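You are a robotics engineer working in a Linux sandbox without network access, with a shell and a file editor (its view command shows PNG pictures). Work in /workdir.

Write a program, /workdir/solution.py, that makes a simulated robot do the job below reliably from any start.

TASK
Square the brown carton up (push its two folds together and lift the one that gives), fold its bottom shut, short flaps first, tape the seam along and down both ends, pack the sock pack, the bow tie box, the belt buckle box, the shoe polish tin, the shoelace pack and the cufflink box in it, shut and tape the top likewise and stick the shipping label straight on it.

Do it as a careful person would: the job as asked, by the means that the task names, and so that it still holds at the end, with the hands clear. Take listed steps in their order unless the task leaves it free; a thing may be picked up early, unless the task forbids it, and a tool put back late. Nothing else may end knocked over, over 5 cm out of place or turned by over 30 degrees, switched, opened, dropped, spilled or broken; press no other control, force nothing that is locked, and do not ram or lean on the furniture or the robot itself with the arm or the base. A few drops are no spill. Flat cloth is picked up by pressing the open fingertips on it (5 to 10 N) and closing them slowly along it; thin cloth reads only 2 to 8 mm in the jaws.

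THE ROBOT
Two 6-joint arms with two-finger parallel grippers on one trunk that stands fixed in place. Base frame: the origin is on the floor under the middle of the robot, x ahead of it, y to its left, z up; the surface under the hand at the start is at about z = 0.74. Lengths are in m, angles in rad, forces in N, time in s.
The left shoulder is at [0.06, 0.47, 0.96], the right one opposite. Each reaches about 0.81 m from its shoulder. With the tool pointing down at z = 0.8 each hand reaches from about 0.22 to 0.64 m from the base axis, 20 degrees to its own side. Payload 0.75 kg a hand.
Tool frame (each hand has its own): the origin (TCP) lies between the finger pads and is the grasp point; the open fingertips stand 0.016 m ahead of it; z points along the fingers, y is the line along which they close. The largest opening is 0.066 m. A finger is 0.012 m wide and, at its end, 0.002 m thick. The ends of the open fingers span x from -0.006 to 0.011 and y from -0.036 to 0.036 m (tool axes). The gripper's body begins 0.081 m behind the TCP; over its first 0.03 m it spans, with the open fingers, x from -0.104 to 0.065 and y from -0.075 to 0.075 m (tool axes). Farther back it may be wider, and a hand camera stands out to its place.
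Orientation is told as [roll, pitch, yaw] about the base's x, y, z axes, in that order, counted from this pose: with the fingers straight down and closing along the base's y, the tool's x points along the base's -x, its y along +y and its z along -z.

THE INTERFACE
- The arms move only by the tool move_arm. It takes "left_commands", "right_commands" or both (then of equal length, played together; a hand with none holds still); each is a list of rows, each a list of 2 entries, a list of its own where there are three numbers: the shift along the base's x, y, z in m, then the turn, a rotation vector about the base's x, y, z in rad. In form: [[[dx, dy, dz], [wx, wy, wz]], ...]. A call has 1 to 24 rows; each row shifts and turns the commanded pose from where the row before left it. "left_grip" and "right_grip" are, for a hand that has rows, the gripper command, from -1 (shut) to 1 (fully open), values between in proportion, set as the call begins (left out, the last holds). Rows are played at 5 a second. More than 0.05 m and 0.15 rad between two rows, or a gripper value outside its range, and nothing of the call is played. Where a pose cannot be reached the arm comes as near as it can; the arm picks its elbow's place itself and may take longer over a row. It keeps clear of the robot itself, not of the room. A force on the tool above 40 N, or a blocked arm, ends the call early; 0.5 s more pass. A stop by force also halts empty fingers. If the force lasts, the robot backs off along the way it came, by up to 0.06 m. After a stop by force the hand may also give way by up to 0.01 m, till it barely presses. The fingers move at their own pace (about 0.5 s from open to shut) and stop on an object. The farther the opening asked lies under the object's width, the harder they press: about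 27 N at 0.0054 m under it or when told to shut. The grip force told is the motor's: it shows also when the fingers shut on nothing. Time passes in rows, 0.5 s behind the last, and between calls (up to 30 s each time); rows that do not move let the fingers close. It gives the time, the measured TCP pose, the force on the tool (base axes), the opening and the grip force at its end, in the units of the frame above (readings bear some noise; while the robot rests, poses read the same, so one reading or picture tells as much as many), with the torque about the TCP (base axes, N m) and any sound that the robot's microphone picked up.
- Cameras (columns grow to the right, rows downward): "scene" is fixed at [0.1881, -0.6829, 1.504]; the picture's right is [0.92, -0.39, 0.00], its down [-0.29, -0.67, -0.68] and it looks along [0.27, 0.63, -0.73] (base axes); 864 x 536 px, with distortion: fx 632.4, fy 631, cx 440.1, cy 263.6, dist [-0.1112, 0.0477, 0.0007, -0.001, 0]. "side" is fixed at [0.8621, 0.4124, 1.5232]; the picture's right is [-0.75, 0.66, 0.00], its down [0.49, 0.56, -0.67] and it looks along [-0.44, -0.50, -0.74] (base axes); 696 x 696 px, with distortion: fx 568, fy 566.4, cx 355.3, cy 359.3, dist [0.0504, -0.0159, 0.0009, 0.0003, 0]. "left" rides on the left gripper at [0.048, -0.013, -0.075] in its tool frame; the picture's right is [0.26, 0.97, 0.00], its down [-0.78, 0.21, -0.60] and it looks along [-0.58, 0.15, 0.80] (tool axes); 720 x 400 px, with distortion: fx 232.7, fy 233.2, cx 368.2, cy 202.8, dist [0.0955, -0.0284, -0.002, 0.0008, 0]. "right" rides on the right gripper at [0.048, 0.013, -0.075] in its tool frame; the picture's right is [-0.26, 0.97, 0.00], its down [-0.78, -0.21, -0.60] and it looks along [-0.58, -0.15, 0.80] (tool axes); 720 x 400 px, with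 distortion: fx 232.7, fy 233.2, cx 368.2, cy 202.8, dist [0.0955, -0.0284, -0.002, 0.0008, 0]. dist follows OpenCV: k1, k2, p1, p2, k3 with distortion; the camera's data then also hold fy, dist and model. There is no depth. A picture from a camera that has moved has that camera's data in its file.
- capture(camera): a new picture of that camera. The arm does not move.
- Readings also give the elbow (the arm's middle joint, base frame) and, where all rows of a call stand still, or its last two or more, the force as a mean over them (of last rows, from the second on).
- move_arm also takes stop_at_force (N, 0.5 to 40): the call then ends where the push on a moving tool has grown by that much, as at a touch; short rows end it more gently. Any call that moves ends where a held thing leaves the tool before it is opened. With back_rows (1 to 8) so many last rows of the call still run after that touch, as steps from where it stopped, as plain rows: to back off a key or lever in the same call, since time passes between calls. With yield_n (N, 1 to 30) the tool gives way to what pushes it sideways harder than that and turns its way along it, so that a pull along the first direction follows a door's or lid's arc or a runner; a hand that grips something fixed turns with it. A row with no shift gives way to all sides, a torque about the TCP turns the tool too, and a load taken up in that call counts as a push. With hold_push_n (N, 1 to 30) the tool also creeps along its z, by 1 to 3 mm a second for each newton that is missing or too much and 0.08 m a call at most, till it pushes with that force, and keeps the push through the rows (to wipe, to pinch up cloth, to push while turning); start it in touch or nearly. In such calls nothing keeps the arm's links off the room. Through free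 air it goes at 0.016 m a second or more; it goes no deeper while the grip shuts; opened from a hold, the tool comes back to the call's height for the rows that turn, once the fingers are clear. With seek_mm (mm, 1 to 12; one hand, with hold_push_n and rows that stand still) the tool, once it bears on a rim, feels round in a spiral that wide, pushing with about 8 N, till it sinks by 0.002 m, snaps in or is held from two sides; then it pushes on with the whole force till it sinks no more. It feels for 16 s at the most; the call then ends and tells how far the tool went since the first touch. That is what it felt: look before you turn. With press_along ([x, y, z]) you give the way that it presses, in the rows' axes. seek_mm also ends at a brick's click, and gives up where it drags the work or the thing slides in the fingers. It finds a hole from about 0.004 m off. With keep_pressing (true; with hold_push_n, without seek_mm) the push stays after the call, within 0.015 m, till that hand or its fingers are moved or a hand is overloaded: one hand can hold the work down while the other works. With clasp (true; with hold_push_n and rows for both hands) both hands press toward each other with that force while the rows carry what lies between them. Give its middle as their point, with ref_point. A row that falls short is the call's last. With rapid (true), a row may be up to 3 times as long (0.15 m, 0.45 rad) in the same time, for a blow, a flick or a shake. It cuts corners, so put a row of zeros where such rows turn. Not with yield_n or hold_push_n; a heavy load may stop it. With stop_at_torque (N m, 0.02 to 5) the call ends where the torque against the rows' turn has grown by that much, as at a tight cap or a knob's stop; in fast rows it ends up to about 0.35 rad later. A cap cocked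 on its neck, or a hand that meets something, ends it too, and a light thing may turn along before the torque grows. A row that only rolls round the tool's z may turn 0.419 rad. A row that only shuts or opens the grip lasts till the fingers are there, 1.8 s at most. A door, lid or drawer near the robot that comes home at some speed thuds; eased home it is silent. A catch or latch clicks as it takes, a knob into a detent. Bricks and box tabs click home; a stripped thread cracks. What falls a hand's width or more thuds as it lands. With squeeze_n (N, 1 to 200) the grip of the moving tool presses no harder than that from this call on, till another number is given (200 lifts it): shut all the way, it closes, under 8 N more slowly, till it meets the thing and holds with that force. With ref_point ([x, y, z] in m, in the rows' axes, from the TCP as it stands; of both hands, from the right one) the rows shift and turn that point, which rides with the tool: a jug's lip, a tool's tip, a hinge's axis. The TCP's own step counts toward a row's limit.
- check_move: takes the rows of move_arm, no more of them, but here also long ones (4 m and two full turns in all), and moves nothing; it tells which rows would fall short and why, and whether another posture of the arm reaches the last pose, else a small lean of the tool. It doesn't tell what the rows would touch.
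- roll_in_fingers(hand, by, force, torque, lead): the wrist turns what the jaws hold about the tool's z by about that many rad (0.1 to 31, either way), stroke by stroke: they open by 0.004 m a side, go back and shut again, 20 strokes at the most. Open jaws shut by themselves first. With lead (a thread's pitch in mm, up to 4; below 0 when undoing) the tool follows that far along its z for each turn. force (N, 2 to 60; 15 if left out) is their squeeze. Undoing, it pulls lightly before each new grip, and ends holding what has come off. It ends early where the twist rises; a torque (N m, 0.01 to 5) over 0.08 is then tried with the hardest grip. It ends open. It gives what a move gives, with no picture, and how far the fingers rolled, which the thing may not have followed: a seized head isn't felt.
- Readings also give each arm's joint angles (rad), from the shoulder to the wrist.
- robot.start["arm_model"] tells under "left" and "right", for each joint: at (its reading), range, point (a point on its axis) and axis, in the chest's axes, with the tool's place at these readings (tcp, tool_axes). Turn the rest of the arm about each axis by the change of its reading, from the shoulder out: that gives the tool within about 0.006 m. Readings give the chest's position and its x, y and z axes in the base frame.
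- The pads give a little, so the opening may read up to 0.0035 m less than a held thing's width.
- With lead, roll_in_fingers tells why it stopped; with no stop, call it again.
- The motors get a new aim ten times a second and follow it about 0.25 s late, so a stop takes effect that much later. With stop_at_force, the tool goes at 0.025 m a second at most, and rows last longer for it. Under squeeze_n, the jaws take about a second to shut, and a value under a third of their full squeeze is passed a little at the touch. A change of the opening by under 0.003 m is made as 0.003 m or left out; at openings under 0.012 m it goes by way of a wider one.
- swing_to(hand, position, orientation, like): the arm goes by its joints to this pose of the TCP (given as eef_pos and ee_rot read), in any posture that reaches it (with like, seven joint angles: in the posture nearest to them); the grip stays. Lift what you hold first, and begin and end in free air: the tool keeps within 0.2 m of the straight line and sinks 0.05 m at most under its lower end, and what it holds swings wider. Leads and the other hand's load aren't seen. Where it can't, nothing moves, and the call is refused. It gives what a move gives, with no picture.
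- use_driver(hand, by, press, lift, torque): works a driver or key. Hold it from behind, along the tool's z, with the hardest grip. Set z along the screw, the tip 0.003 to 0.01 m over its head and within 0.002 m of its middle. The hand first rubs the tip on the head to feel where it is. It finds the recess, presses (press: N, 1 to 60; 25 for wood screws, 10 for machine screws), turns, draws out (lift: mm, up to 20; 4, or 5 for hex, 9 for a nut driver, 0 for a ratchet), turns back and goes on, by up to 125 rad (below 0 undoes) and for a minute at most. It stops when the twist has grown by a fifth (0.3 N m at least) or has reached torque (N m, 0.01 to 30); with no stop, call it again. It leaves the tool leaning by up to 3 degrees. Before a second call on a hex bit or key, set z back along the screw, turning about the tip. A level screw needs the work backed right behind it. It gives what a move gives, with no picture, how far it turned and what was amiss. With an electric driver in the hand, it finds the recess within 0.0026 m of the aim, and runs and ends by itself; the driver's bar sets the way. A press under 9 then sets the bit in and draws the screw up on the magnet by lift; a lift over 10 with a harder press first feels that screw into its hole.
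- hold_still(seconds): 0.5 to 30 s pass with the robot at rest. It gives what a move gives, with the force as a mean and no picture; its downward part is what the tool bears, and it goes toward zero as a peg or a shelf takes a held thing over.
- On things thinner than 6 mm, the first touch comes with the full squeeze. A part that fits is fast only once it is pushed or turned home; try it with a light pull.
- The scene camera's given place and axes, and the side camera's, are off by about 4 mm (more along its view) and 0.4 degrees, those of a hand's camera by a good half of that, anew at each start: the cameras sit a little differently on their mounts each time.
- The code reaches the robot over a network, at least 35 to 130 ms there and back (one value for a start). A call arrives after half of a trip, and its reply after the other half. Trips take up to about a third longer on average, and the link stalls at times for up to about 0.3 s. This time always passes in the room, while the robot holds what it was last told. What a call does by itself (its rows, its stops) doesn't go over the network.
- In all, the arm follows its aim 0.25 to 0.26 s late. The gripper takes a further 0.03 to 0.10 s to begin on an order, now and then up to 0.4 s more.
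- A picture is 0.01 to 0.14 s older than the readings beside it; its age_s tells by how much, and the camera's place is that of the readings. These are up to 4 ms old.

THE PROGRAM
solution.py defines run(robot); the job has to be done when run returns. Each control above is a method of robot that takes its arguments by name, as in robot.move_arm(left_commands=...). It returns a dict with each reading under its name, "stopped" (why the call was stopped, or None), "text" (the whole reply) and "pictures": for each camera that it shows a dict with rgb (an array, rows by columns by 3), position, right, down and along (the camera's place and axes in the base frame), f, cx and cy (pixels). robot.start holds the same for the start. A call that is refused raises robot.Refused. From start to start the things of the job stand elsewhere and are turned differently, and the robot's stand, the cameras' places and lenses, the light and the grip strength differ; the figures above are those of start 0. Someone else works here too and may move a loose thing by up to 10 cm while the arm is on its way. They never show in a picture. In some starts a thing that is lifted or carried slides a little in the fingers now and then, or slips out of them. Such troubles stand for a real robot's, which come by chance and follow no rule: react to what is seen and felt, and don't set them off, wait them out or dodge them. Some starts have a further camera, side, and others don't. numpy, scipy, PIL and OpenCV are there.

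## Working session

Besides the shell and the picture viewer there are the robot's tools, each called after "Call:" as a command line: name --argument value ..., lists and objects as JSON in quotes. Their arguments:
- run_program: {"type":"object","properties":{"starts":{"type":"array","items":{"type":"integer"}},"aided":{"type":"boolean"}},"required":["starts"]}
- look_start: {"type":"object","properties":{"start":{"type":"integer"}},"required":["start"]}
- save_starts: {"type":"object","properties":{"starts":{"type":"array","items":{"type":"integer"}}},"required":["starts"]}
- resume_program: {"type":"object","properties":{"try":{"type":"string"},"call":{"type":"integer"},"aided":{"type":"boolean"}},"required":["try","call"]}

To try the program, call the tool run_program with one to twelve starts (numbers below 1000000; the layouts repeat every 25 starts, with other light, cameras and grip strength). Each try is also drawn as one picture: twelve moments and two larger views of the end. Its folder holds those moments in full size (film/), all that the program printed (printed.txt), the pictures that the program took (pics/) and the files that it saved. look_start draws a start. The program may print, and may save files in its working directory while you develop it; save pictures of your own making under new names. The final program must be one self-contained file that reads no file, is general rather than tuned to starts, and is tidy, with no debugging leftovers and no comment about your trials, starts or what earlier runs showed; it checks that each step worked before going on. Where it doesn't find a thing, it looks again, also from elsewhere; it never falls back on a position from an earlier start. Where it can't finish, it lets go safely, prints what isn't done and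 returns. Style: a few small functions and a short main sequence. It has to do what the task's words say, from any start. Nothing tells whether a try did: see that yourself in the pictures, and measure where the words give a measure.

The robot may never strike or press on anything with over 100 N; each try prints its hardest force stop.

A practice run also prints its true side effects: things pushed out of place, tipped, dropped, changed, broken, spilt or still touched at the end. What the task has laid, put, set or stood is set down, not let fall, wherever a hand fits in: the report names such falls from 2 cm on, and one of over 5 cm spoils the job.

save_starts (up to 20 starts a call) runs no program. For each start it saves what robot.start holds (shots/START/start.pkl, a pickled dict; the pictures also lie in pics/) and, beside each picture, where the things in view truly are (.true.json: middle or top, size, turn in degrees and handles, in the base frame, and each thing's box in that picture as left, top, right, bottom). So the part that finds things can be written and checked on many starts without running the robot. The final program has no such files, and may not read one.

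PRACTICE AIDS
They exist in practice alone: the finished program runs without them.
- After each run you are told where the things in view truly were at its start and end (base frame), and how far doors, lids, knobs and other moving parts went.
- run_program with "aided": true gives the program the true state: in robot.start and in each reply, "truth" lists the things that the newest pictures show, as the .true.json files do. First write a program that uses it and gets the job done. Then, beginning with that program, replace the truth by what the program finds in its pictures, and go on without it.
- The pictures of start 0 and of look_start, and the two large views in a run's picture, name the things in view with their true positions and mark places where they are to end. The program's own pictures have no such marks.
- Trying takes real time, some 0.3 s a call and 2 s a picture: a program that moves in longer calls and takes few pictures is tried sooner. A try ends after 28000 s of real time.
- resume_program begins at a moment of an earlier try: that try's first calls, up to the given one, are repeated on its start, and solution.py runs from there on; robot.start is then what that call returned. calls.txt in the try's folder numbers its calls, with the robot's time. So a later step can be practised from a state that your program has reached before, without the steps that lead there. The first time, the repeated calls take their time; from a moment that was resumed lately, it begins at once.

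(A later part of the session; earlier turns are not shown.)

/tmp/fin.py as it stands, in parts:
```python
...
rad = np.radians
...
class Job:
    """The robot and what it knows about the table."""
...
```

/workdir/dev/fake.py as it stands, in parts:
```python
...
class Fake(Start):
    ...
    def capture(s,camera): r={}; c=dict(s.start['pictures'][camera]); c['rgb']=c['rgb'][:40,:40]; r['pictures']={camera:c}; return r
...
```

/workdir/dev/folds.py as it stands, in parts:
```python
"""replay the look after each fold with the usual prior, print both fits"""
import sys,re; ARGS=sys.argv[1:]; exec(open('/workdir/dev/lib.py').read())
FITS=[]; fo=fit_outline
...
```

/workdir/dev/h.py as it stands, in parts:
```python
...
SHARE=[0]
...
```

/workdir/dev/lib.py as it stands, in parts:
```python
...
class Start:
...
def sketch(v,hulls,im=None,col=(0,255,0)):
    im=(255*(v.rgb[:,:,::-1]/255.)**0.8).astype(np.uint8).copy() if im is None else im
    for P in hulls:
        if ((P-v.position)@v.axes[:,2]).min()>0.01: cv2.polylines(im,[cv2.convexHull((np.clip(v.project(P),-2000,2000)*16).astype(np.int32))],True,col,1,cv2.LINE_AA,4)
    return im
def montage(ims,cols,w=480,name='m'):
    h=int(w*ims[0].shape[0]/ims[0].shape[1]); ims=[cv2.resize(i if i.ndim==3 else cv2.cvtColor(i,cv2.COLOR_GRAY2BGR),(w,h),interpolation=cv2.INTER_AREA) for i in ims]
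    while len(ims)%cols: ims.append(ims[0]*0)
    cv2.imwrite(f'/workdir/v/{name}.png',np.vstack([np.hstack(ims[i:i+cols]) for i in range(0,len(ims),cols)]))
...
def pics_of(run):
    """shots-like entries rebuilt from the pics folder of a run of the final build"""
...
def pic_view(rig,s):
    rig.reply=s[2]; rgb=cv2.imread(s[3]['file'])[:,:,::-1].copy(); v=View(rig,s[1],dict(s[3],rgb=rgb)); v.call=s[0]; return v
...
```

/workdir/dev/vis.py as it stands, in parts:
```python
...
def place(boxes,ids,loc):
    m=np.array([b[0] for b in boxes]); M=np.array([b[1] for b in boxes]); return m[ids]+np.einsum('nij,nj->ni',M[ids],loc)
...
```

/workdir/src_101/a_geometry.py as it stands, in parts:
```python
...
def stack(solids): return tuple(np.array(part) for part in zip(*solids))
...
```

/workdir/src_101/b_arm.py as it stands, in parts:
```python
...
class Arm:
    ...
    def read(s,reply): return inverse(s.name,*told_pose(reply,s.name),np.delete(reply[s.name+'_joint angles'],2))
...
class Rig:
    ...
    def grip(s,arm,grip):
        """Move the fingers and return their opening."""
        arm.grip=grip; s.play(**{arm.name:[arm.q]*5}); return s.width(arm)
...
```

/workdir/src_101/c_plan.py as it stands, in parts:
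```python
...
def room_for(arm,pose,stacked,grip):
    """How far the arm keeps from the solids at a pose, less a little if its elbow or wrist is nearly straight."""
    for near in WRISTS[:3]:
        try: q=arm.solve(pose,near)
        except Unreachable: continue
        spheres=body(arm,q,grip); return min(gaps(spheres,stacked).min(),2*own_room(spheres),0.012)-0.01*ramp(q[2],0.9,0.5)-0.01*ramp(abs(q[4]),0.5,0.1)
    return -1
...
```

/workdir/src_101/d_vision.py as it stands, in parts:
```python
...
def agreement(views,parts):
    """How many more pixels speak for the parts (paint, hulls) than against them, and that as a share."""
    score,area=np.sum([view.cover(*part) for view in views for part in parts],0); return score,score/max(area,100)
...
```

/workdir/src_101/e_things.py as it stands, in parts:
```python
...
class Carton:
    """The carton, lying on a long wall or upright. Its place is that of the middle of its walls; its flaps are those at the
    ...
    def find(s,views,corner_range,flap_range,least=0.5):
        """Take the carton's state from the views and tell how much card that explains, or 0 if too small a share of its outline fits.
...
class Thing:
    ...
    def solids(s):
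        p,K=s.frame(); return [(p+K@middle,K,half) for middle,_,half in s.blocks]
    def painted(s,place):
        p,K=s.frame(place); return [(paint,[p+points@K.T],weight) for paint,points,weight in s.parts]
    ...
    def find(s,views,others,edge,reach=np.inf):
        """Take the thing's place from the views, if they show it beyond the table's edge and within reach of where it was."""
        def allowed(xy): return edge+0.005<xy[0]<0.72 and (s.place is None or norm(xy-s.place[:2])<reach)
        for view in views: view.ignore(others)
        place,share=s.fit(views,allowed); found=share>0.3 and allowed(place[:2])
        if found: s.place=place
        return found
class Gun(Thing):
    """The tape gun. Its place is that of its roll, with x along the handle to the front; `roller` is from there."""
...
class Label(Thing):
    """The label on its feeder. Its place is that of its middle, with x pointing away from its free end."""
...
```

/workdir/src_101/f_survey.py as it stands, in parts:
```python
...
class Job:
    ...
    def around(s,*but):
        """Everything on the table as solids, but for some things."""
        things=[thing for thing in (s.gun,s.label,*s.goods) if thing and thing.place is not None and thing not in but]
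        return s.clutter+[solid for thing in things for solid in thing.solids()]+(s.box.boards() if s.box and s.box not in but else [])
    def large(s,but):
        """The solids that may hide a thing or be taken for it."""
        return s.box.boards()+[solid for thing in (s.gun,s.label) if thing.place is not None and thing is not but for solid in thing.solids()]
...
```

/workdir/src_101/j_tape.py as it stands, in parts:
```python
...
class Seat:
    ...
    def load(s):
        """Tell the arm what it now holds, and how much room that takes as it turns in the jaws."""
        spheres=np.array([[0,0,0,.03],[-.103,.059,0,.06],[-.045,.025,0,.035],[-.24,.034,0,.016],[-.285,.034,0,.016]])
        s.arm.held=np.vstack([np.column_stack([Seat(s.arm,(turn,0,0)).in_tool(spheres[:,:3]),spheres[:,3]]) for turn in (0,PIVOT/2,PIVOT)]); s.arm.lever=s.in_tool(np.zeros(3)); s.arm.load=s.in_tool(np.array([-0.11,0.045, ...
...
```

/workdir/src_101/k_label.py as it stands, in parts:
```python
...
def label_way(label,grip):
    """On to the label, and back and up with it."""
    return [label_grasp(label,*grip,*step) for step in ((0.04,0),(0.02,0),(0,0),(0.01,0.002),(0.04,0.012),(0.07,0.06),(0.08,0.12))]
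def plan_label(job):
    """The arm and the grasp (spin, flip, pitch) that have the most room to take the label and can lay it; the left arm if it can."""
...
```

```bash
cd /workdir && cat > /tmp/l227b.py <<'E'
exec(open('/workdir/dev/lib.py').read())
S=pics_of('101_start227'); job=Job(Start(0)); rig=job.rig; job.gun,job.label=Gun(),Label()
rig.left.errors,rig.right.errors,rig.scene_errors,job.label.place,job.gun.place,job.clutter,job.edge=pickle.load(open('/tmp/j227.pkl','rb'))
job.goods=[]; job.box=Carton([0.392,-0.056,rad(56)],True,True); job.box.flaps[:]=90; ims=[]
for calls in ((1139,1141,1142),(1162,1164,1165),(1183,1185,1186)):
    V=[pic_view(rig,s) for s in S if s[0] in calls]; ok=job.label.find(V,job.large(job.label),job.edge,0.14); print(calls,ok,SHARE[0],job.label.place,deg(job.label.place[2]),[np.round(agreement([v],job.label.painted(job.label.place)),2) for v in V])
    ims+=[sketch(v,map(corners,job.label.solids())) for v in V]
    try: arm,grip=plan_label(job); print(arm.name,deg(grip[0]),grip[1],deg(grip[2]),[round(1000*room_for(arm,p,stack(job.around(job.label)),-0.3)) for p in label_way(job.label,grip)])
    except Trouble as e: print(e)
montage(ims,3)
E
OMP_NUM_THREADS=1 timeout 550 python3 /tmp/l227b.py
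```

```text
(1139, 1141, 1142) True 0.5285533 [0.522 0.142 1.038] 59.47104661325724 [array([5514.45,    0.56], dtype=float32), array([5279.05,    0.65], dtype=float32), array([71.67,  0.03], dtype=float32)]
there is no room to take the label
(1162, 1164, 1165) True 0.6366551 [0.428 0.191 1.593] 91.29587742813584 [array([7122.91,    0.84], dtype=float32), array([6914.86,    0.56], dtype=float32), array([514.8 ,   0.24], dtype=float32)]
there is no room to take the label
(1183, 1185, 1186) True 0.43949512 [0.428 0.219 4.857] 278.285777058426 [array([3740.04,    0.41], dtype=float32), array([4482.56,    0.49], dtype=float32), array([771.66,   0.36], dtype=float32)]
left 0.0 1 38.0 [12, 12, 12, 12, 12, 12, 12]
```

View /workdir/v/m.png

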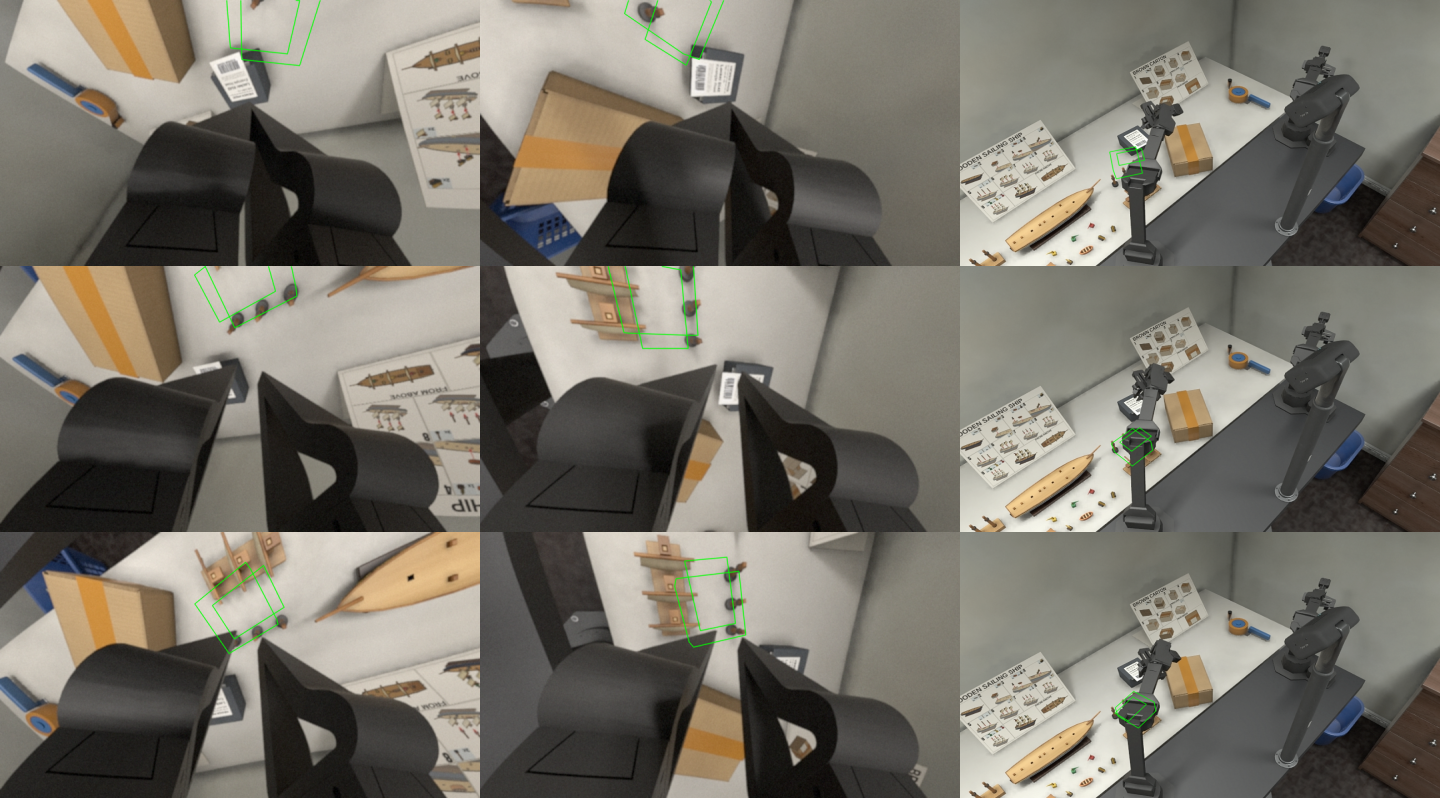

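```bash
cd /workdir && cat > solution.py <<'E'
def run(robot):
    print(robot.start['text'][:1500])
    for cam in ('scene','left','right'): r=robot.capture(camera=cam)
    print([ (t['name'],t.get('centre'),t.get('yaw'),t.get('tilt')) for t in r.get('truth',[]) if 'gun' in t['name']])
E
```

```text
(no output)
```

Call:
resume_program --try "101_start231" --call 448 --aided true

```text
start 231: the program ran to its end; ended at 902 s after 3 calls; force stops 0; side effects: prize carton back bottom is still touched; prize carton front bottom is still touched; picture: runs/102_start231/film.png
truly, at the start (base frame, m): brown carton middle [0.386, -0.121, 0.742], turned -79.0 degrees; sock pack middle [0.336, 0.082, 0.759], turned 123.0 degrees; brown carton inside top [0.34, -0.13, 0.828], turned -79.0 degrees; bow tie box middle [0.462, 0.098, 0.753], turned -94.0 degrees; belt buckle box middle [0.444, 0.243, 0.752], turned -89.0 degrees; shoe polish tin middle [0.564, 0.219, 0.751], turned -71.0 degrees; shoelace pack middle [0.567, 0.129, 0.75], turned 35.0 degrees; cufflink box middle [0.336, 0.225, 0.755], turned -75.0 degrees; shipping label middle [0.681, 0.146, 0.815], turned -80.0 degrees; brown carton left bottom flap middle [0.288, -0.104, 0.749], turned to 0.0 degrees (shut 90.0, open 0.0); brown carton front bottom flap middle [0.291, -0.14, 0.742], turned to 0.0 degrees (shut 90.0, open 0.0); small sail middle [0.405, 0.331, 0.779], turned -90.0 degrees; brown carton left wall middle [0.379, -0.087, 0.749], turned to 2.0 degrees (shut 90.0, open 0.0); small sail middle [0.405, 0.386, 0.779], turned -90.0 degrees; brown carton back bottom flap middle [0.324, -0.306, 0.752], turned to 0.0 degrees (shut 90.0, open 0.0); brown carton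 left top flap middle [0.47, -0.069, 0.749], turned to 0.0 degrees (shut 90.0, open 0.0)
truly, at the end (base frame, m): brown carton middle [0.334, -0.147, 0.879], turned -33.0 degrees; sock pack middle [0.313, 0.145, 0.759], turned 178.0 degrees; brown carton inside top [0.381, -0.075, 0.926], turned -33.0 degrees; bow tie box middle [0.456, 0.135, 0.753], turned -15.0 degrees; belt buckle box middle [0.444, 0.243, 0.752], turned -89.0 degrees; shoe polish tin middle [0.564, 0.219, 0.751], turned -71.0 degrees; shoelace pack middle [0.567, 0.129, 0.75], turned 35.0 degrees; shipping label middle [0.681, 0.146, 0.815], turned -80.0 degrees; brown carton left bottom flap middle [0.316, -0.032, 0.923], turned to 96.7 degrees (shut 90.0, open 0.0); brown carton left wall middle [0.28, -0.008, 0.879], turned to 89.7 degrees (shut 90.0, open 0.0); brown carton back bottom flap middle [0.408, -0.037, 0.946], turned to 70.6 degrees (shut 90.0, open 0.0); brown carton front bottom flap middle [0.356, -0.113, 0.946], turned to 71.3 degrees (shut 90.0, open 0.0); brown carton right bottom flap middle [0.448, -0.119, 0.924], turned to 95.4 degrees (shut 90.0, open 0.0); brown carton back wall middle [0.43, -0.003, 0.879], turned to 90.3 degrees (shut 90.0, open 0.0); brown carton right wall middle [0.483, -0.142, 0.879], turned to 89.7 degrees (shut 90.0, open 0.0); brown carton left top flap middle [0.28, -0.008, 0.787], turned to 0.0 degrees (shut 90.0, open 0.0)
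truly, parts that move: brown carton left bottom flap turns from 90 (shut) to 0 (open) degrees: 0 at the start, 0 to 163.3 on the way, 96.7 at the end; brown carton front bottom flap turns from 90 (shut) to 0 (open) degrees: 0 at the start, -38.6 to 90.7 on the way, 71.3 at the end; brown carton left wall turns from 90 (shut) to 0 (open) degrees: 2 at the start, 2 to 135 on the way, 89.7 at the end; brown carton back bottom flap turns from 90 (shut) to 0 (open) degrees: 0 at the start, -43.3 to 90.7 on the way, 70.6 at the end; brown carton left top flap turns from 90 (shut) to 0 (open) degrees: 0 at the start, 0 to 0 on the way, 0 at the end; brown carton back wall turns from 90 (shut) to 0 (open) degrees: 178 at the start, 45 to 178 on the way, 90.3 at the end; brown carton right wall turns from 90 (shut) to 0 (open) degrees: 2 at the start, 2 to 135 on the way, 89.7 at the end; brown carton right bottom flap turns from 90 (shut) to 0 (open) degrees: -0 at the start, -0 to 161.3 on the way, 95.4 at the end
clock: 901.0
left_eef_pos: [0.3077, -0.0331, 0.9714]
left_ee_rot: [0.059, -0.85, -0.675]
left_force: [-0.3, -2.6, 1.7]
left_moment: [0.0, -0.01, 0.01]
left_width: 0.066
left_grip_force: 0.2
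left_joint angles: [1.285, 0.356, 0.0, 1.618, -0.901, 0.654, 1.229]
left_elbow: [0.1051, 0.3159, 1.22]
right_eef_pos: [0.4756, -0.1343, 1.0671]
right_ee_rot: [0.267, -0.85, 0.726]
right_force: [1.1, 2.0, 4.0]
right_moment: [-0.04, 0.09, 0.04]
right_width: 0.0
right_grip_force: 22.9
right_joint angles: [0.529, 0.143, 0.0, 1.609, 0.667, 0.703, -0.682]
right_elbow: [0.1478, -0.419, 1.249]
right joints allow a turn about the tool's z of: [3.665, -2.269]
chest position: [-0.0001, 0.0001, 0.9602]
chest axes: [[1.0, 0.0, 0.0], [0.0, 1.0, 0.0], [0.0, 0.0, 1.0]]
[]
```

```bash
cd /workdir && python3 final.py && wc solution.py && ls && cat src/d_vision.py && cat src/e_things.py
```

```text
3114 lines, longest 118 over 0
  3113  15657 121258 solution.py
__pycache__
aside
dev
dry
final.py
final_096.py
final_101.py
lg
ls2
mk
pics
rows
runs
shots
sm
solution.py
src
src_096
src_101
start0
sub.py
v
SECTION='Seeing'
NOTE="Paints: hue and its spread (degrees), then the ranges of saturation and of brightness against the table's."
CARD=(32,10,0.2,1.1,0.12,9); BLUE=(212,8,0.3,1.1,0.12,9); ORANGE=(33,7,0.53,1.1,0.12,9); WHITE=(0,180,-1,0.14,1.03,9); DARK=(0,180,-1,1.1,-1,0.5)
LIGHT=(0,180,-1,0.2,0.7,9); PRINT='grey print on a light ground'
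def table_grey(rgb,usual=None):
    """The colour that the grey table has in a picture. It is tinted like its usual colour in that camera, or else like the dark robot."""
    def tint(colours): return np.log(colours)@[[1,1],[0,-2],[-1,1]]
    some=cv2.GaussianBlur(rgb,(0,0),0.7)[::4,::4].reshape(-1,3)+2.; green=some[:,1]
    cast=np.median(tint(some[(green>25)&(green<70)]),0) if usual is None else tint(usual); grey=some[(np.abs(tint(some)-cast)<[0.25,0.16]).all(1)&(green>70)]
    if len(grey)<100: return np.float32([150,146,137]) if usual is None else usual
    return np.float32(np.median(grey[grey[:,1]>=np.percentile(grey[:,1],60)],0))
class View:
    """A picture, and where its camera was once the errors of the arm and of the mount are allowed for."""
    def __init__(s,rig,name,picture):
        s.name=name; s.rgb=picture['rgb']; s.grey=table_grey(s.rgb,rig.greys[name]); s.size=np.array(s.rgb.shape[1::-1]); s.maps={}
        s.focus=np.array([picture['f'],picture.get('fy',picture['f'])]); s.centre=np.array([picture['cx'],picture['cy']]); s.dist=np.array(picture.get('dist',[0]*5),float)
        s.mount=np.array(picture['position']),tool(picture['along'],np.array(picture['down'])); s.arm=rig.arms.get(name)
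        if s.arm: p,M=told_pose(rig.reply,name); s.q=s.arm.read(rig.reply); s.mount=(s.mount[0]-p)@M,M.T@s.mount[1]
        s.correct(s.arm.errors if s.arm else rig.scene_errors); s.ignore([])
    def correct(s,errors):
        p,M=s.arm.pose(s.q,errors) if s.arm else (np.zeros(3),np.eye(3))
        s.position=p+M@(s.mount[0]+errors[-6:-3]); s.axes=M@rv(errors[-3:])@s.mount[1]; return s
    def project(s,points):
        local=(np.atleast_2d(points)-s.position)@s.axes; x,y=local[:,:2].T/local[:,2]; k1,k2,p1,p2,k3=s.dist; r=np.minimum(x*x+y*y,3); g=1+k1*r+k2*r*r+k3*r**3
        return np.column_stack([x*g+2*p1*x*y+p2*(r+2*x*x),y*g+p1*(r+2*y*y)+2*p2*x*y])*s.focus+s.centre
    def sees(s,points):
        ahead=(points-s.position)@s.axes[:,2]>0.02; return ahead&(np.abs(s.project(points)-s.size/2)<s.size/2-4).all(1)
    def rays(s,pixels):
        flat=((pixels-s.centre)/s.focus).reshape(-1,1,2); flat=cv2.undistortPointsIter(flat,np.eye(3),s.dist,None,None,(3,30,1e-8))[:,0]
        return np.column_stack([flat,np.ones(len(flat))])@s.axes.T
    def sample(s,picture,points): return ndimage.map_coordinates(picture,s.project(points).T[::-1],order=1)
    def colour(s): return (cv2.GaussianBlur(s.rgb.astype(np.float32),(0,0),0.7)+2)/s.grey
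    def hsv(s):
        """Hue, saturation, and brightness against that of the table near by."""
        hue,saturation,value=cv2.split(cv2.cvtColor(s.colour(),cv2.COLOR_RGB2HSV)); grey=((saturation<0.12)&(value>0.55))[::4,::4]; coarse=value[::4,::4]; level=1
        for limit in (0.45,0.2,0.12,0.08):
            weight=np.float32(grey&(np.abs(coarse/level-1)<limit)); level=(ndimage.gaussian_filter(weight*coarse,14)+0.01)/(ndimage.gaussian_filter(weight,14)+0.01)
        return hue,saturation,value/cv2.resize(level,value.shape[::-1])
    def likeness(s,paint):
        """How much each pixel speaks for (up to 100) or against (down to -100) a paint; the dark robot and gleams say nothing."""
        if paint not in s.maps:
            hue,saturation,value=s.hsv()
            def disc(size): return cv2.getStructuringElement(cv2.MORPH_ELLIPSE,[2*round(size*s.focus[0]/max(s.position[2]-TABLE,0.1)/2)+3]*2)
            def closed(picture,size): return cv2.morphologyEx(picture,cv2.MORPH_CLOSE,disc(size))
            if paint==PRINT:
                ground=closed(value,0.005); plain=cv2.erode(ramp(saturation,0.2,0.14)*ramp(value,0.25,0.35),np.ones((5,5)))
                ink=(ground-value)*ramp(ground,0.8,0.9)*plain; like=closed(ramp(ink/np.maximum(cv2.dilate(ink,disc(0.03)),0.2),0.25,0.45),0.021)
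            else:
                shade,spread,pale,deep,dim,bright=paint; like=ramp(np.abs(wrap(hue-shade,360)),spread+5,spread)*ramp(np.minimum(value-dim,bright-value),-0.03,0.03)
                like=closed(like*ramp(np.minimum(saturation-pale,deep-saturation),-0.05,0.05),0.003)
            mute=((value<0.42)|(value>0.7)&ndimage.binary_fill_holes(like>0.5))*ramp(saturation,0.35,0.25)
            s.maps=dict(list(s.maps.items())[-1:]); s.maps[paint]=np.int8(100*(like-(1-like)*(1-mute)))
        return s.maps[paint]
    def card_edges(s):
        """A map whose steps are the carton's outline, and where the robot hides that outline."""
        if 'edges' not in s.maps:
            colour=s.colour(); red,green,blue=cv2.split(np.log(colour)); value=colour.max(2)
            card=ramp(red-blue,0.1,0.4)*ramp(np.abs(green-0.6*red-0.4*blue),0.22,0.14); dark=((value<0.42)&(card<0.6))|(value<0.16)
            s.maps['edges']=np.uint8(255*np.maximum(card,ramp(value,0.55,0.25))),cv2.dilate(cv2.morphologyEx(dark.astype(np.uint8),cv2.MORPH_OPEN,np.ones((7,7))),np.ones((5,5)))
        return s.maps['edges']
    def mask(s,hulls):
        """The picture of some convex hulls, and the slices of the whole picture that it covers."""
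        shapes=[np.clip(s.project(points),-2000,2000) for points in hulls if ((points-s.position)@s.axes[:,2]).min()>0.01] or [np.full((3,2),-9.)]
        low=np.clip(np.vstack(shapes).min(0).astype(int)-1,0,s.size-1); high=np.clip(np.vstack(shapes).max(0).astype(int)+3,low+1,s.size); mask=np.zeros((high-low)[::-1],np.uint8)
        for shape in shapes: cv2.fillConvexPoly(mask,cv2.convexHull(((shape-low)*16).astype(np.int32)),255,cv2.LINE_AA,4)
        return mask/np.float32(255),np.s_[low[1]:high[1],low[0]:high[0]]
    def ignore(s,solids):
        """From now on, leave out the pixels in which these solids show."""
        mask,window=s.mask(map(corners,solids)); s.heed=np.ones(s.size[::-1],bool); s.heed[window]=mask<0.5
    def blobs(s,paint,height,least,most):
        """Where the patches of a paint with an area between least and most lie, if they are that high above the table."""
        _,_,stats,middles=cv2.connectedComponentsWithStats((s.likeness(paint)*s.heed>20).astype(np.uint8))
        rays=s.rays(np.nan_to_num(middles)); depth=(TABLE+height-s.position[2])/rays[:,2]; points=s.position+rays*depth[:,None]; area=stats[:,4]*(depth/s.focus[0])**2
        return list(points[(depth>0)&(area>least)&(area<most)&(points[:,0]>0.2)&(points[:,0]<0.8)&(np.abs(points[:,1])<0.75),:2][:20])
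    def cover(s,paint,hulls,weight=1):
        """Sum of a paint's likeness over the picture of some convex hulls, and the area of that picture; a weight of -1 cuts a hole."""
        mask,window=s.mask(hulls); like=s.likeness(paint)[window]*s.heed[window]*mask; return weight*like.sum()/100,weight*np.abs(like).sum()/100
def drum(middle,radius,half): return np.array([[radius*np.cos(a),radius*np.sin(a),z] for a in np.arange(24)*np.pi/12 for z in (-half,half)])+middle
def agreement(views,parts):
    """How many more pixels speak for the parts (paint, hulls) than against them, and that as a share."""
    score,area=np.sum([view.cover(*part) for view in views for part in parts],0); return score,score/max(area,100)
def match(views,model,guesses,steps,keep=2):
    """The parameters near the best guesses at which a model's parts fit the views best, and how well they fit the clearest views."""
    def cost(x): return -agreement(views,model(x))[0]
    found=[minimize(cost,x,method='Nelder-Mead',options=dict(initial_simplex=np.vstack([x,x+np.diag(steps)]),xatol=0.04*min(steps),fatol=5,maxfev=60*len(x))) for x in sorted(map(np.array,guesses),key=cost)[:keep]]
    if not found: return None,-1
    x=min(found,key=lambda result:result.fun).x; return x,agreement(sorted(views,key=lambda view:agreement([view],model(x)))[-4:],model(x))[1]
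def struck(view,pixels,solids):
    """Whether the rays through some pixels meet any of the solids."""
    rays=view.rays(pixels); hit=np.zeros(len(rays),bool)
    for middle,M,half in solids:
        way=rays@M+1e-12; start=(view.position-middle)@M; enter=((-np.sign(way)*half-start)/way).max(1)
        hit|=(enter>0)&(enter<((np.sign(way)*half-start)/way).min(1))
    return hit
def points_on(solids,which,local):
    middles,axes,_=stack(solids); return middles[which]+np.einsum('nij,nj->ni',axes[which],local)
def outline(view,solids):
    """Points on the outline of some boards: which board, where on it, the pixel, and the outward normal."""
    samples=[]
    for k,(_,_,half) in enumerate(solids):
        for axis in (0,1):
            shares=np.linspace(-1,1,int(half[axis]/0.004)+2)[1:-1]
            samples+=[[k,*half*np.insert([a,b],axis,share),axis] for a in (-1.,1.) for b in (-1,1) for share in shares]
    samples=np.array(samples); samples=samples[view.sees(points_on(solids,samples[:,0].astype(int),samples[:,1:4]))]; which,local=samples[:,0].astype(int),samples[:,1:4]
    if not len(which): return which,local,np.zeros((0,2)),np.zeros((0,2))
    pixels=view.project(points_on(solids,which,local)); along=view.project(points_on(solids,which,local+0.001*np.eye(3)[samples[:,4].astype(int)]))-pixels
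    normals=along[:,::-1]*[1,-1]/(norm(along)[:,None]+1e-9); ahead,behind=(struck(view,pixels+side*normals,solids) for side in (0.3,-0.3))
    normals[ahead]*=-1; keep=(ahead!=behind)&~struck(view,pixels+4*normals,solids)
    return which[keep],local[keep],pixels[keep],normals[keep]
def seek_edges(view,pixels,normals,reach):
    """For each pixel: whether it is in sight, whether the card ends within reach along its normal, and where."""
    steps=np.arange(-reach-4,reach+5); line=(pixels[:,None]+steps[None,:,None]*normals[:,None]).transpose(2,0,1)[::-1]; card,hidden=view.card_edges()
    card=ndimage.map_coordinates(card,line,float,order=1,mode='nearest')/255; hidden=ndimage.map_coordinates(hidden,line,order=0,cval=1)
    fall=ndimage.correlate1d(card,[.25]*4+[0]+[-.25]*4)[:,4:-4]*(1-ndimage.maximum_filter1d(hidden,9)[:,4:-4]); best=(fall-0.25*np.abs(steps[4:-4])/reach).argmax(1)
    weight=np.maximum(-np.diff(card),0)*(np.abs(steps[:-1]+0.5-steps[best+4,None])<2.6); offset=weight@(steps[:-1]+0.5)/(weight.sum(1)+1e-6)
    return hidden[:,reach+4]==0,(fall[np.arange(len(best)),best]>0.5)&(weight.sum(1)>0.3),pixels+offset[:,None]*normals
def fit_outline(guess,sigma,model,reaches):
    """Fit a model, which gives boards and views, to the card's outline; also tells the share of the outline that agrees."""
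    x=guess
    for reach in reaches:
        solids,views=model(x); found=[]; in_sight=0
        for view in views:
            which,local,pixels,normals=outline(view,solids); seen,there,edges=seek_edges(view,pixels,normals,reach)
            found.append((which[there],local[there],edges[there],normals[there])); in_sight+=seen.sum()
        def misses(x):
            solids,views=model(x)
            return np.concatenate([((view.project(points_on(solids,which,local))-edges)*normals).sum(1) for view,(which,local,edges,normals) in zip(views,found)])
        def cost(x):
            miss=misses(x)/max(reach/4,0.8); return np.r_[0.5*np.sign(miss)*np.sqrt(np.log1p(miss**2)),(x-guess)/sigma]
        x=least_squares(cost,x,x_scale=sigma,max_nfev=12).x
    return x,(np.abs(misses(x))<2).sum()/max(in_sight,50)
def view_pose(arm,target,eye,roll):
    """Tool pose whose camera, at the eye, has the target a little above the fingers."""
    M=tool(target-eye,np.cross(Z,target-shoulder(arm.name)))@rz(roll)@ry(0.3); return eye-M@[0.048,0.013*SIDE[arm.name],-0.075],M
def look(rig,arm,target,stands,solids):
    """Views of a target from some stands (back, aside, above, roll), moved along the line of sight where need be."""
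    ahead=unit((target-shoulder(arm.name))*[1,1,0]); views=[]
    for back,aside,above,roll in stands:
        for more in (0,0.04,-0.04,0.08,-0.08,0.12,-0.12,0.16,0.2,0.25,0.3,0.35):
            eye=np.minimum(target-ahead*(back+more)+np.cross(Z,ahead)*aside+Z*above,[0.54,1,2])
            try:
                q=arm.solve(view_pose(arm,target,eye,roll),WRISTS[0])
                if q[2]>0.8 and min(gaps(body(arm,q),stack(ROOM+solids)).min(),own_room(body(arm,q))+0.012)>0.02: travel(rig,arm,q,solids); views.append(rig.shoot(arm.name)); break
            except Unreachable: continue
    return views
SECTION='The things of the job'
LONG=0.24; SHORT=0.17; TALL=0.106; FLAP=0.085; BOARD=0.0035; FLAT=rad(2.2)
class Carton:
    """The carton, lying on a long wall or upright. Its place is that of the middle of its walls; its flaps are those at the
    end to be worked on, in degrees inward, and at the other end they stand straight until that end is sealed."""
    def __init__(s,place,upright=False,sealed=False,corner=np.pi/2):
        s.place=np.array(place,float); s.upright=upright; s.sealed=sealed; s.corner=corner; s.flaps=np.zeros(4)
    def rim(s): return TALL+(BOARD if s.sealed else FLAP+0.001)
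    def at(s,point,M=np.eye(3)):
        """A pose given from the middle of the upper rim, with x across the seam and y along it."""
        K=rz(s.place[2]); return spot(s.place,s.rim())+K@point,K@M
    def state(s): return np.r_[s.place,s.corner,rad(s.flaps)]
    def boards(s,state=None):
        """The four walls and the eight flaps as solids."""
        state=s.state() if state is None else state; K=rz(state[2])@ry(s.upright*np.pi/2); across=np.array([0,-np.cos(state[3]),np.sin(state[3])])*SHORT/2
        middle=spot(state,s.rim()-TALL/2 if s.upright else BOARD+across[2]); folds=[-across-Y*LONG/2,-across+Y*LONG/2,across+Y*LONG/2,across-Y*LONG/2]; boards=[]
        for k in range(4):
            a,b=folds[k],folds[(k+1)%4]; along=unit(b-a); inward=np.cross(X,along); wall=(a+b-inward*BOARD)/2; half=TALL/2-k%2*0.004
            boards.append((wall,X,along,[half,norm(b-a)/2,BOARD/2]))
            for end,angle in ((-1,state[4+k]),(1,s.sealed*np.pi/2)):
                out=end*X*np.cos(angle)+inward*np.sin(angle); boards.append((wall+end*half*X+out*FLAP/2,out,along,[FLAP/2,norm(b-a)/2-0.002-k%2*0.001,BOARD/2]))
        return [(middle+K@centre,K@np.column_stack([x,y,np.cross(x,y)]),np.array(half)) for centre,x,y,half in boards]
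    def find(s,views,corner_range,flap_range,least=0.5):
        """Take the carton's state from the views and tell how much card that explains, or 0 if too small a share of its outline fits.
        The ranges tell by how many degrees its folds may have changed."""
        def parts(x): return [(CARD,list(map(corners,s.boards(np.r_[x,s.state()[len(x):]]))))]
        n=4 if corner_range>10 else 3
        guesses=[s.state()[:n]]+[np.r_[*s.place[:2],heading,s.corner][:n] for heading in s.place[2]+rad([-40,-20,20,40])]
        guesses+=[np.r_[xy,guess[2:]] for guess in guesses for view in views for xy in view.blobs(CARD,s.boards()[3][0][2]-TABLE,0.012,0.3)]
        for view in views: view.ignore([])
        kept=np.r_[match(views,parts,guesses,[0.015,0.015,0.1,0.2][:n],1)[0],s.state()[n:]]; state=kept.copy()
        for k in range(4,8):
            changes=np.arange(-1,1.1,0.25)*rad(flap_range); scores=[agreement(views,parts(state+np.eye(8)[k]*change))[0]-300*abs(change) for change in changes]
            state[k]+=changes[np.argmax(scores)]
        sigma=np.r_[0.02,0.02,0.1,rad([min(corner_range,8)]+[min(flap_range,8)]*4)]; fits=[fit_outline(x,sigma,lambda x:(s.boards(x),views),(20,12,7,4,3)) for x in [kept,state][:1+(kept!=state).any()]]
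        state,share=fits[-1] if fits[-1][1]>fits[0][1]+0.03 else fits[0]
        if share<least: return 0
        s.place,s.corner,s.flaps=state[:3],state[3],np.degrees(state[4:]); return max(agreement(views,parts(state))[0],1)
class Thing:
    """Something that lies on the table and is known by the paints of its parts."""
    place=None; level=0
    def frame(s,place=None):
        place=s.place if place is None else place; return spot(place,s.level),rz(place[2])
    def at(s,place,level=0):
        """The thing as it would be at another place, on the table or on something that high."""
        other=copy.copy(s); other.place=place; other.level=level; return other
    def top(s): return spot(s.place,s.level+s.patch[1])
    def solids(s):
        p,K=s.frame(); return [(p+K@middle,K,half) for middle,_,half in s.blocks]
    def painted(s,place):
        p,K=s.frame(place); return [(paint,[p+points@K.T],weight) for paint,points,weight in s.parts]
    def fit(s,views,allowed):
        """The place that fits the views best, among the allowed ones, and how well."""
        paint,height,least,most=s.patch; height+=s.level; spots={tuple((xy/0.02).round()):xy for view in views for xy in view.blobs(paint,height,least,most) if allowed(xy)}
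        spots=sorted(spots.values(),key=lambda xy:-agreement(views,[(paint,[drum(spot(xy,height),0.016,0)])])[0])[:4]
        guesses=[(*xy,heading) for xy in spots for heading in s.headings]+([] if s.place is None else [s.place])
        if not guesses: return None,0
        place,_=match(views,s.painted,guesses,[0.005,0.005,0.1]); return match(views,s.painted,[place]+[(*place[:2],heading) for heading in s.headings],[0.003,0.003,0.1])
    def find(s,views,others,edge,reach=np.inf):
        """Take the thing's place from the views, if they show it beyond the table's edge and within reach of where it was."""
        def allowed(xy): return edge+0.005<xy[0]<0.72 and (s.place is None or norm(xy-s.place[:2])<reach)
        for view in views: view.ignore(others)
        place,share=s.fit(views,allowed); found=share>0.3 and allowed(place[:2])
        if found: s.place=place
        return found
class Gun(Thing):
    """The tape gun. Its place is that of its roll, with x along the handle to the front; `roller` is from there."""
    name='tape gun'; home=None; patch=BLUE,0.053,0.001,0.008; headings=np.arange(0,6.2,0.26); roller=np.array([0.103,-0.059,0.029])
    handle=corners(block([-0.192,-0.036,0.013],[-0.062,-0.014,0.045])); roll=drum(Z*0.029,0.0535,0.024); hub=drum(Z*0.053,0.037,0.001)
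    parts=[(BLUE,handle,1),(ORANGE,roll,1),(ORANGE,hub,-1),(BLUE,hub,1)]
    blocks=[block([-x,-y,0],[x,y,0.056]) for x,y in ((0.054,0.022),(0.04,0.04),(0.022,0.054))]+[block([-0.195,-0.04,0],[-0.04,-0.01,0.047]),block([0.03,-0.072,0],[0.115,-0.03,0.058])]
class Label(Thing):
    """The label on its feeder. Its place is that of its middle, with x pointing away from its free end."""
    name='label'; skew=None; size=np.array([0.114,0.076]); height=0.075; patch=WHITE,height,0.002,0.012; headings=np.arange(0,6.2,0.35)
    blocks=[block([-0.034,-0.059,0],[0.086,0.059,height]),block([*-size/2,height-0.001],[*size/2,height+0.001])]
    parts=[(DARK,corners(blocks[0]),1),(DARK,corners(blocks[1]),-1),(LIGHT,corners(blocks[1]),1)]
class Good(Thing):
    """One of the things to pack, with the stack (row) that it goes on and how far the hand tilts to get it there."""
    def __init__(s,name,paint,size,row,tilt):
        s.name=name; s.paint=paint; s.row=row; s.tilt=rad(tilt); s.round='tin' in name; s.lay(size)
    def lay(s,size):
        """Take the thing to lie with this length, width and height."""
        s.size=np.array(size); s.blocks=[(Z*size[2]/2,np.eye(3),s.size/2)]; s.patch=s.paint,size[2],size[0]*size[1]/8,0.012
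        hull=drum(Z*size[2]/2,size[0]/2,size[2]/2) if s.round else corners(s.blocks[0])
        s.parts=[(s.paint,hull[1::2]*([0.75,0.52,1] if size[1]>size[2] else [0.6,0.2,1]) if s.paint==PRINT else hull,1)]
        s.headings=[0] if s.round else np.arange(0,3.1,0.26)
    def fit(s,views,allowed):
        place,share=super().fit(views,allowed); return s.by_outline(views,place) if s.paint==PRINT and share>0.2 else place,share
    def by_outline(s,views,place):
        """The place close by at which the top is brighter than what shows beside it, along most of its outline."""
        rim=np.array([np.roll([side,along],axis) for axis in (0,1) for side in (-1,1) for along in np.linspace(-0.85,0.85,8)])
        places=place+np.mgrid[-0.012:0.013:0.002,-0.012:0.013:0.002,0:3.14:0.06].reshape(3,-1).T; turned=np.exp(1j*places[:,2:]); score=0
        def ring(out):
            xy=places[:,:2]@[[1],[1j]]+turned*((rim*s.size[:2]/2+out*np.trunc(rim))@[1,1j]); return np.column_stack([xy.real.ravel(),xy.imag.ravel(),np.full(xy.size,TABLE+s.level+s.size[2])])
        rings=ring(-0.0015),ring(0.0015)
        for view in sorted(views,key=lambda view:agreement([view],s.painted(place)))[-4:]:
            inside,outside=(view.sample(np.log(view.colour()[:,:,1]),points) for points in rings); score+=ramp(inside-outside,0,0.06).reshape(len(places),-1).sum(1)
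        return places[np.argmax(score)]
    def has_tipped(s,width):
        """Whether the jaws have found it as wide as it should be high; if so, it is taken to lie on its side from now on."""
        tipped=abs(width-s.size[2])<0.004 and not s.round
        if tipped: s.lay(s.size[[0,2,1]])
        return tipped
def shopping_list():
    """The goods in the order in which they build two low stacks."""
    return [Good('bow tie box',(0,10,0.3,0.9,0.15,9),[0.085,0.048,0.026],-1,15),Good('sock pack',(186,12,0.22,0.9,0.15,9),[0.085,0.05,0.038],1,14),
            Good('shoelace pack',(47,6,0.42,1.1,0.3,9),[0.075,0.034,0.02],-1,11),Good('belt buckle box',PRINT,[0.056,0.05,0.024],1,8),
            Good('cufflink box',(225,8,0.28,0.9,0.15,9),[0.05,0.044,0.03],-1,6),Good('shoe polish tin',(135,22,0.18,0.9,0.1,9),[0.053,0.053,0.022],1,5)]
```

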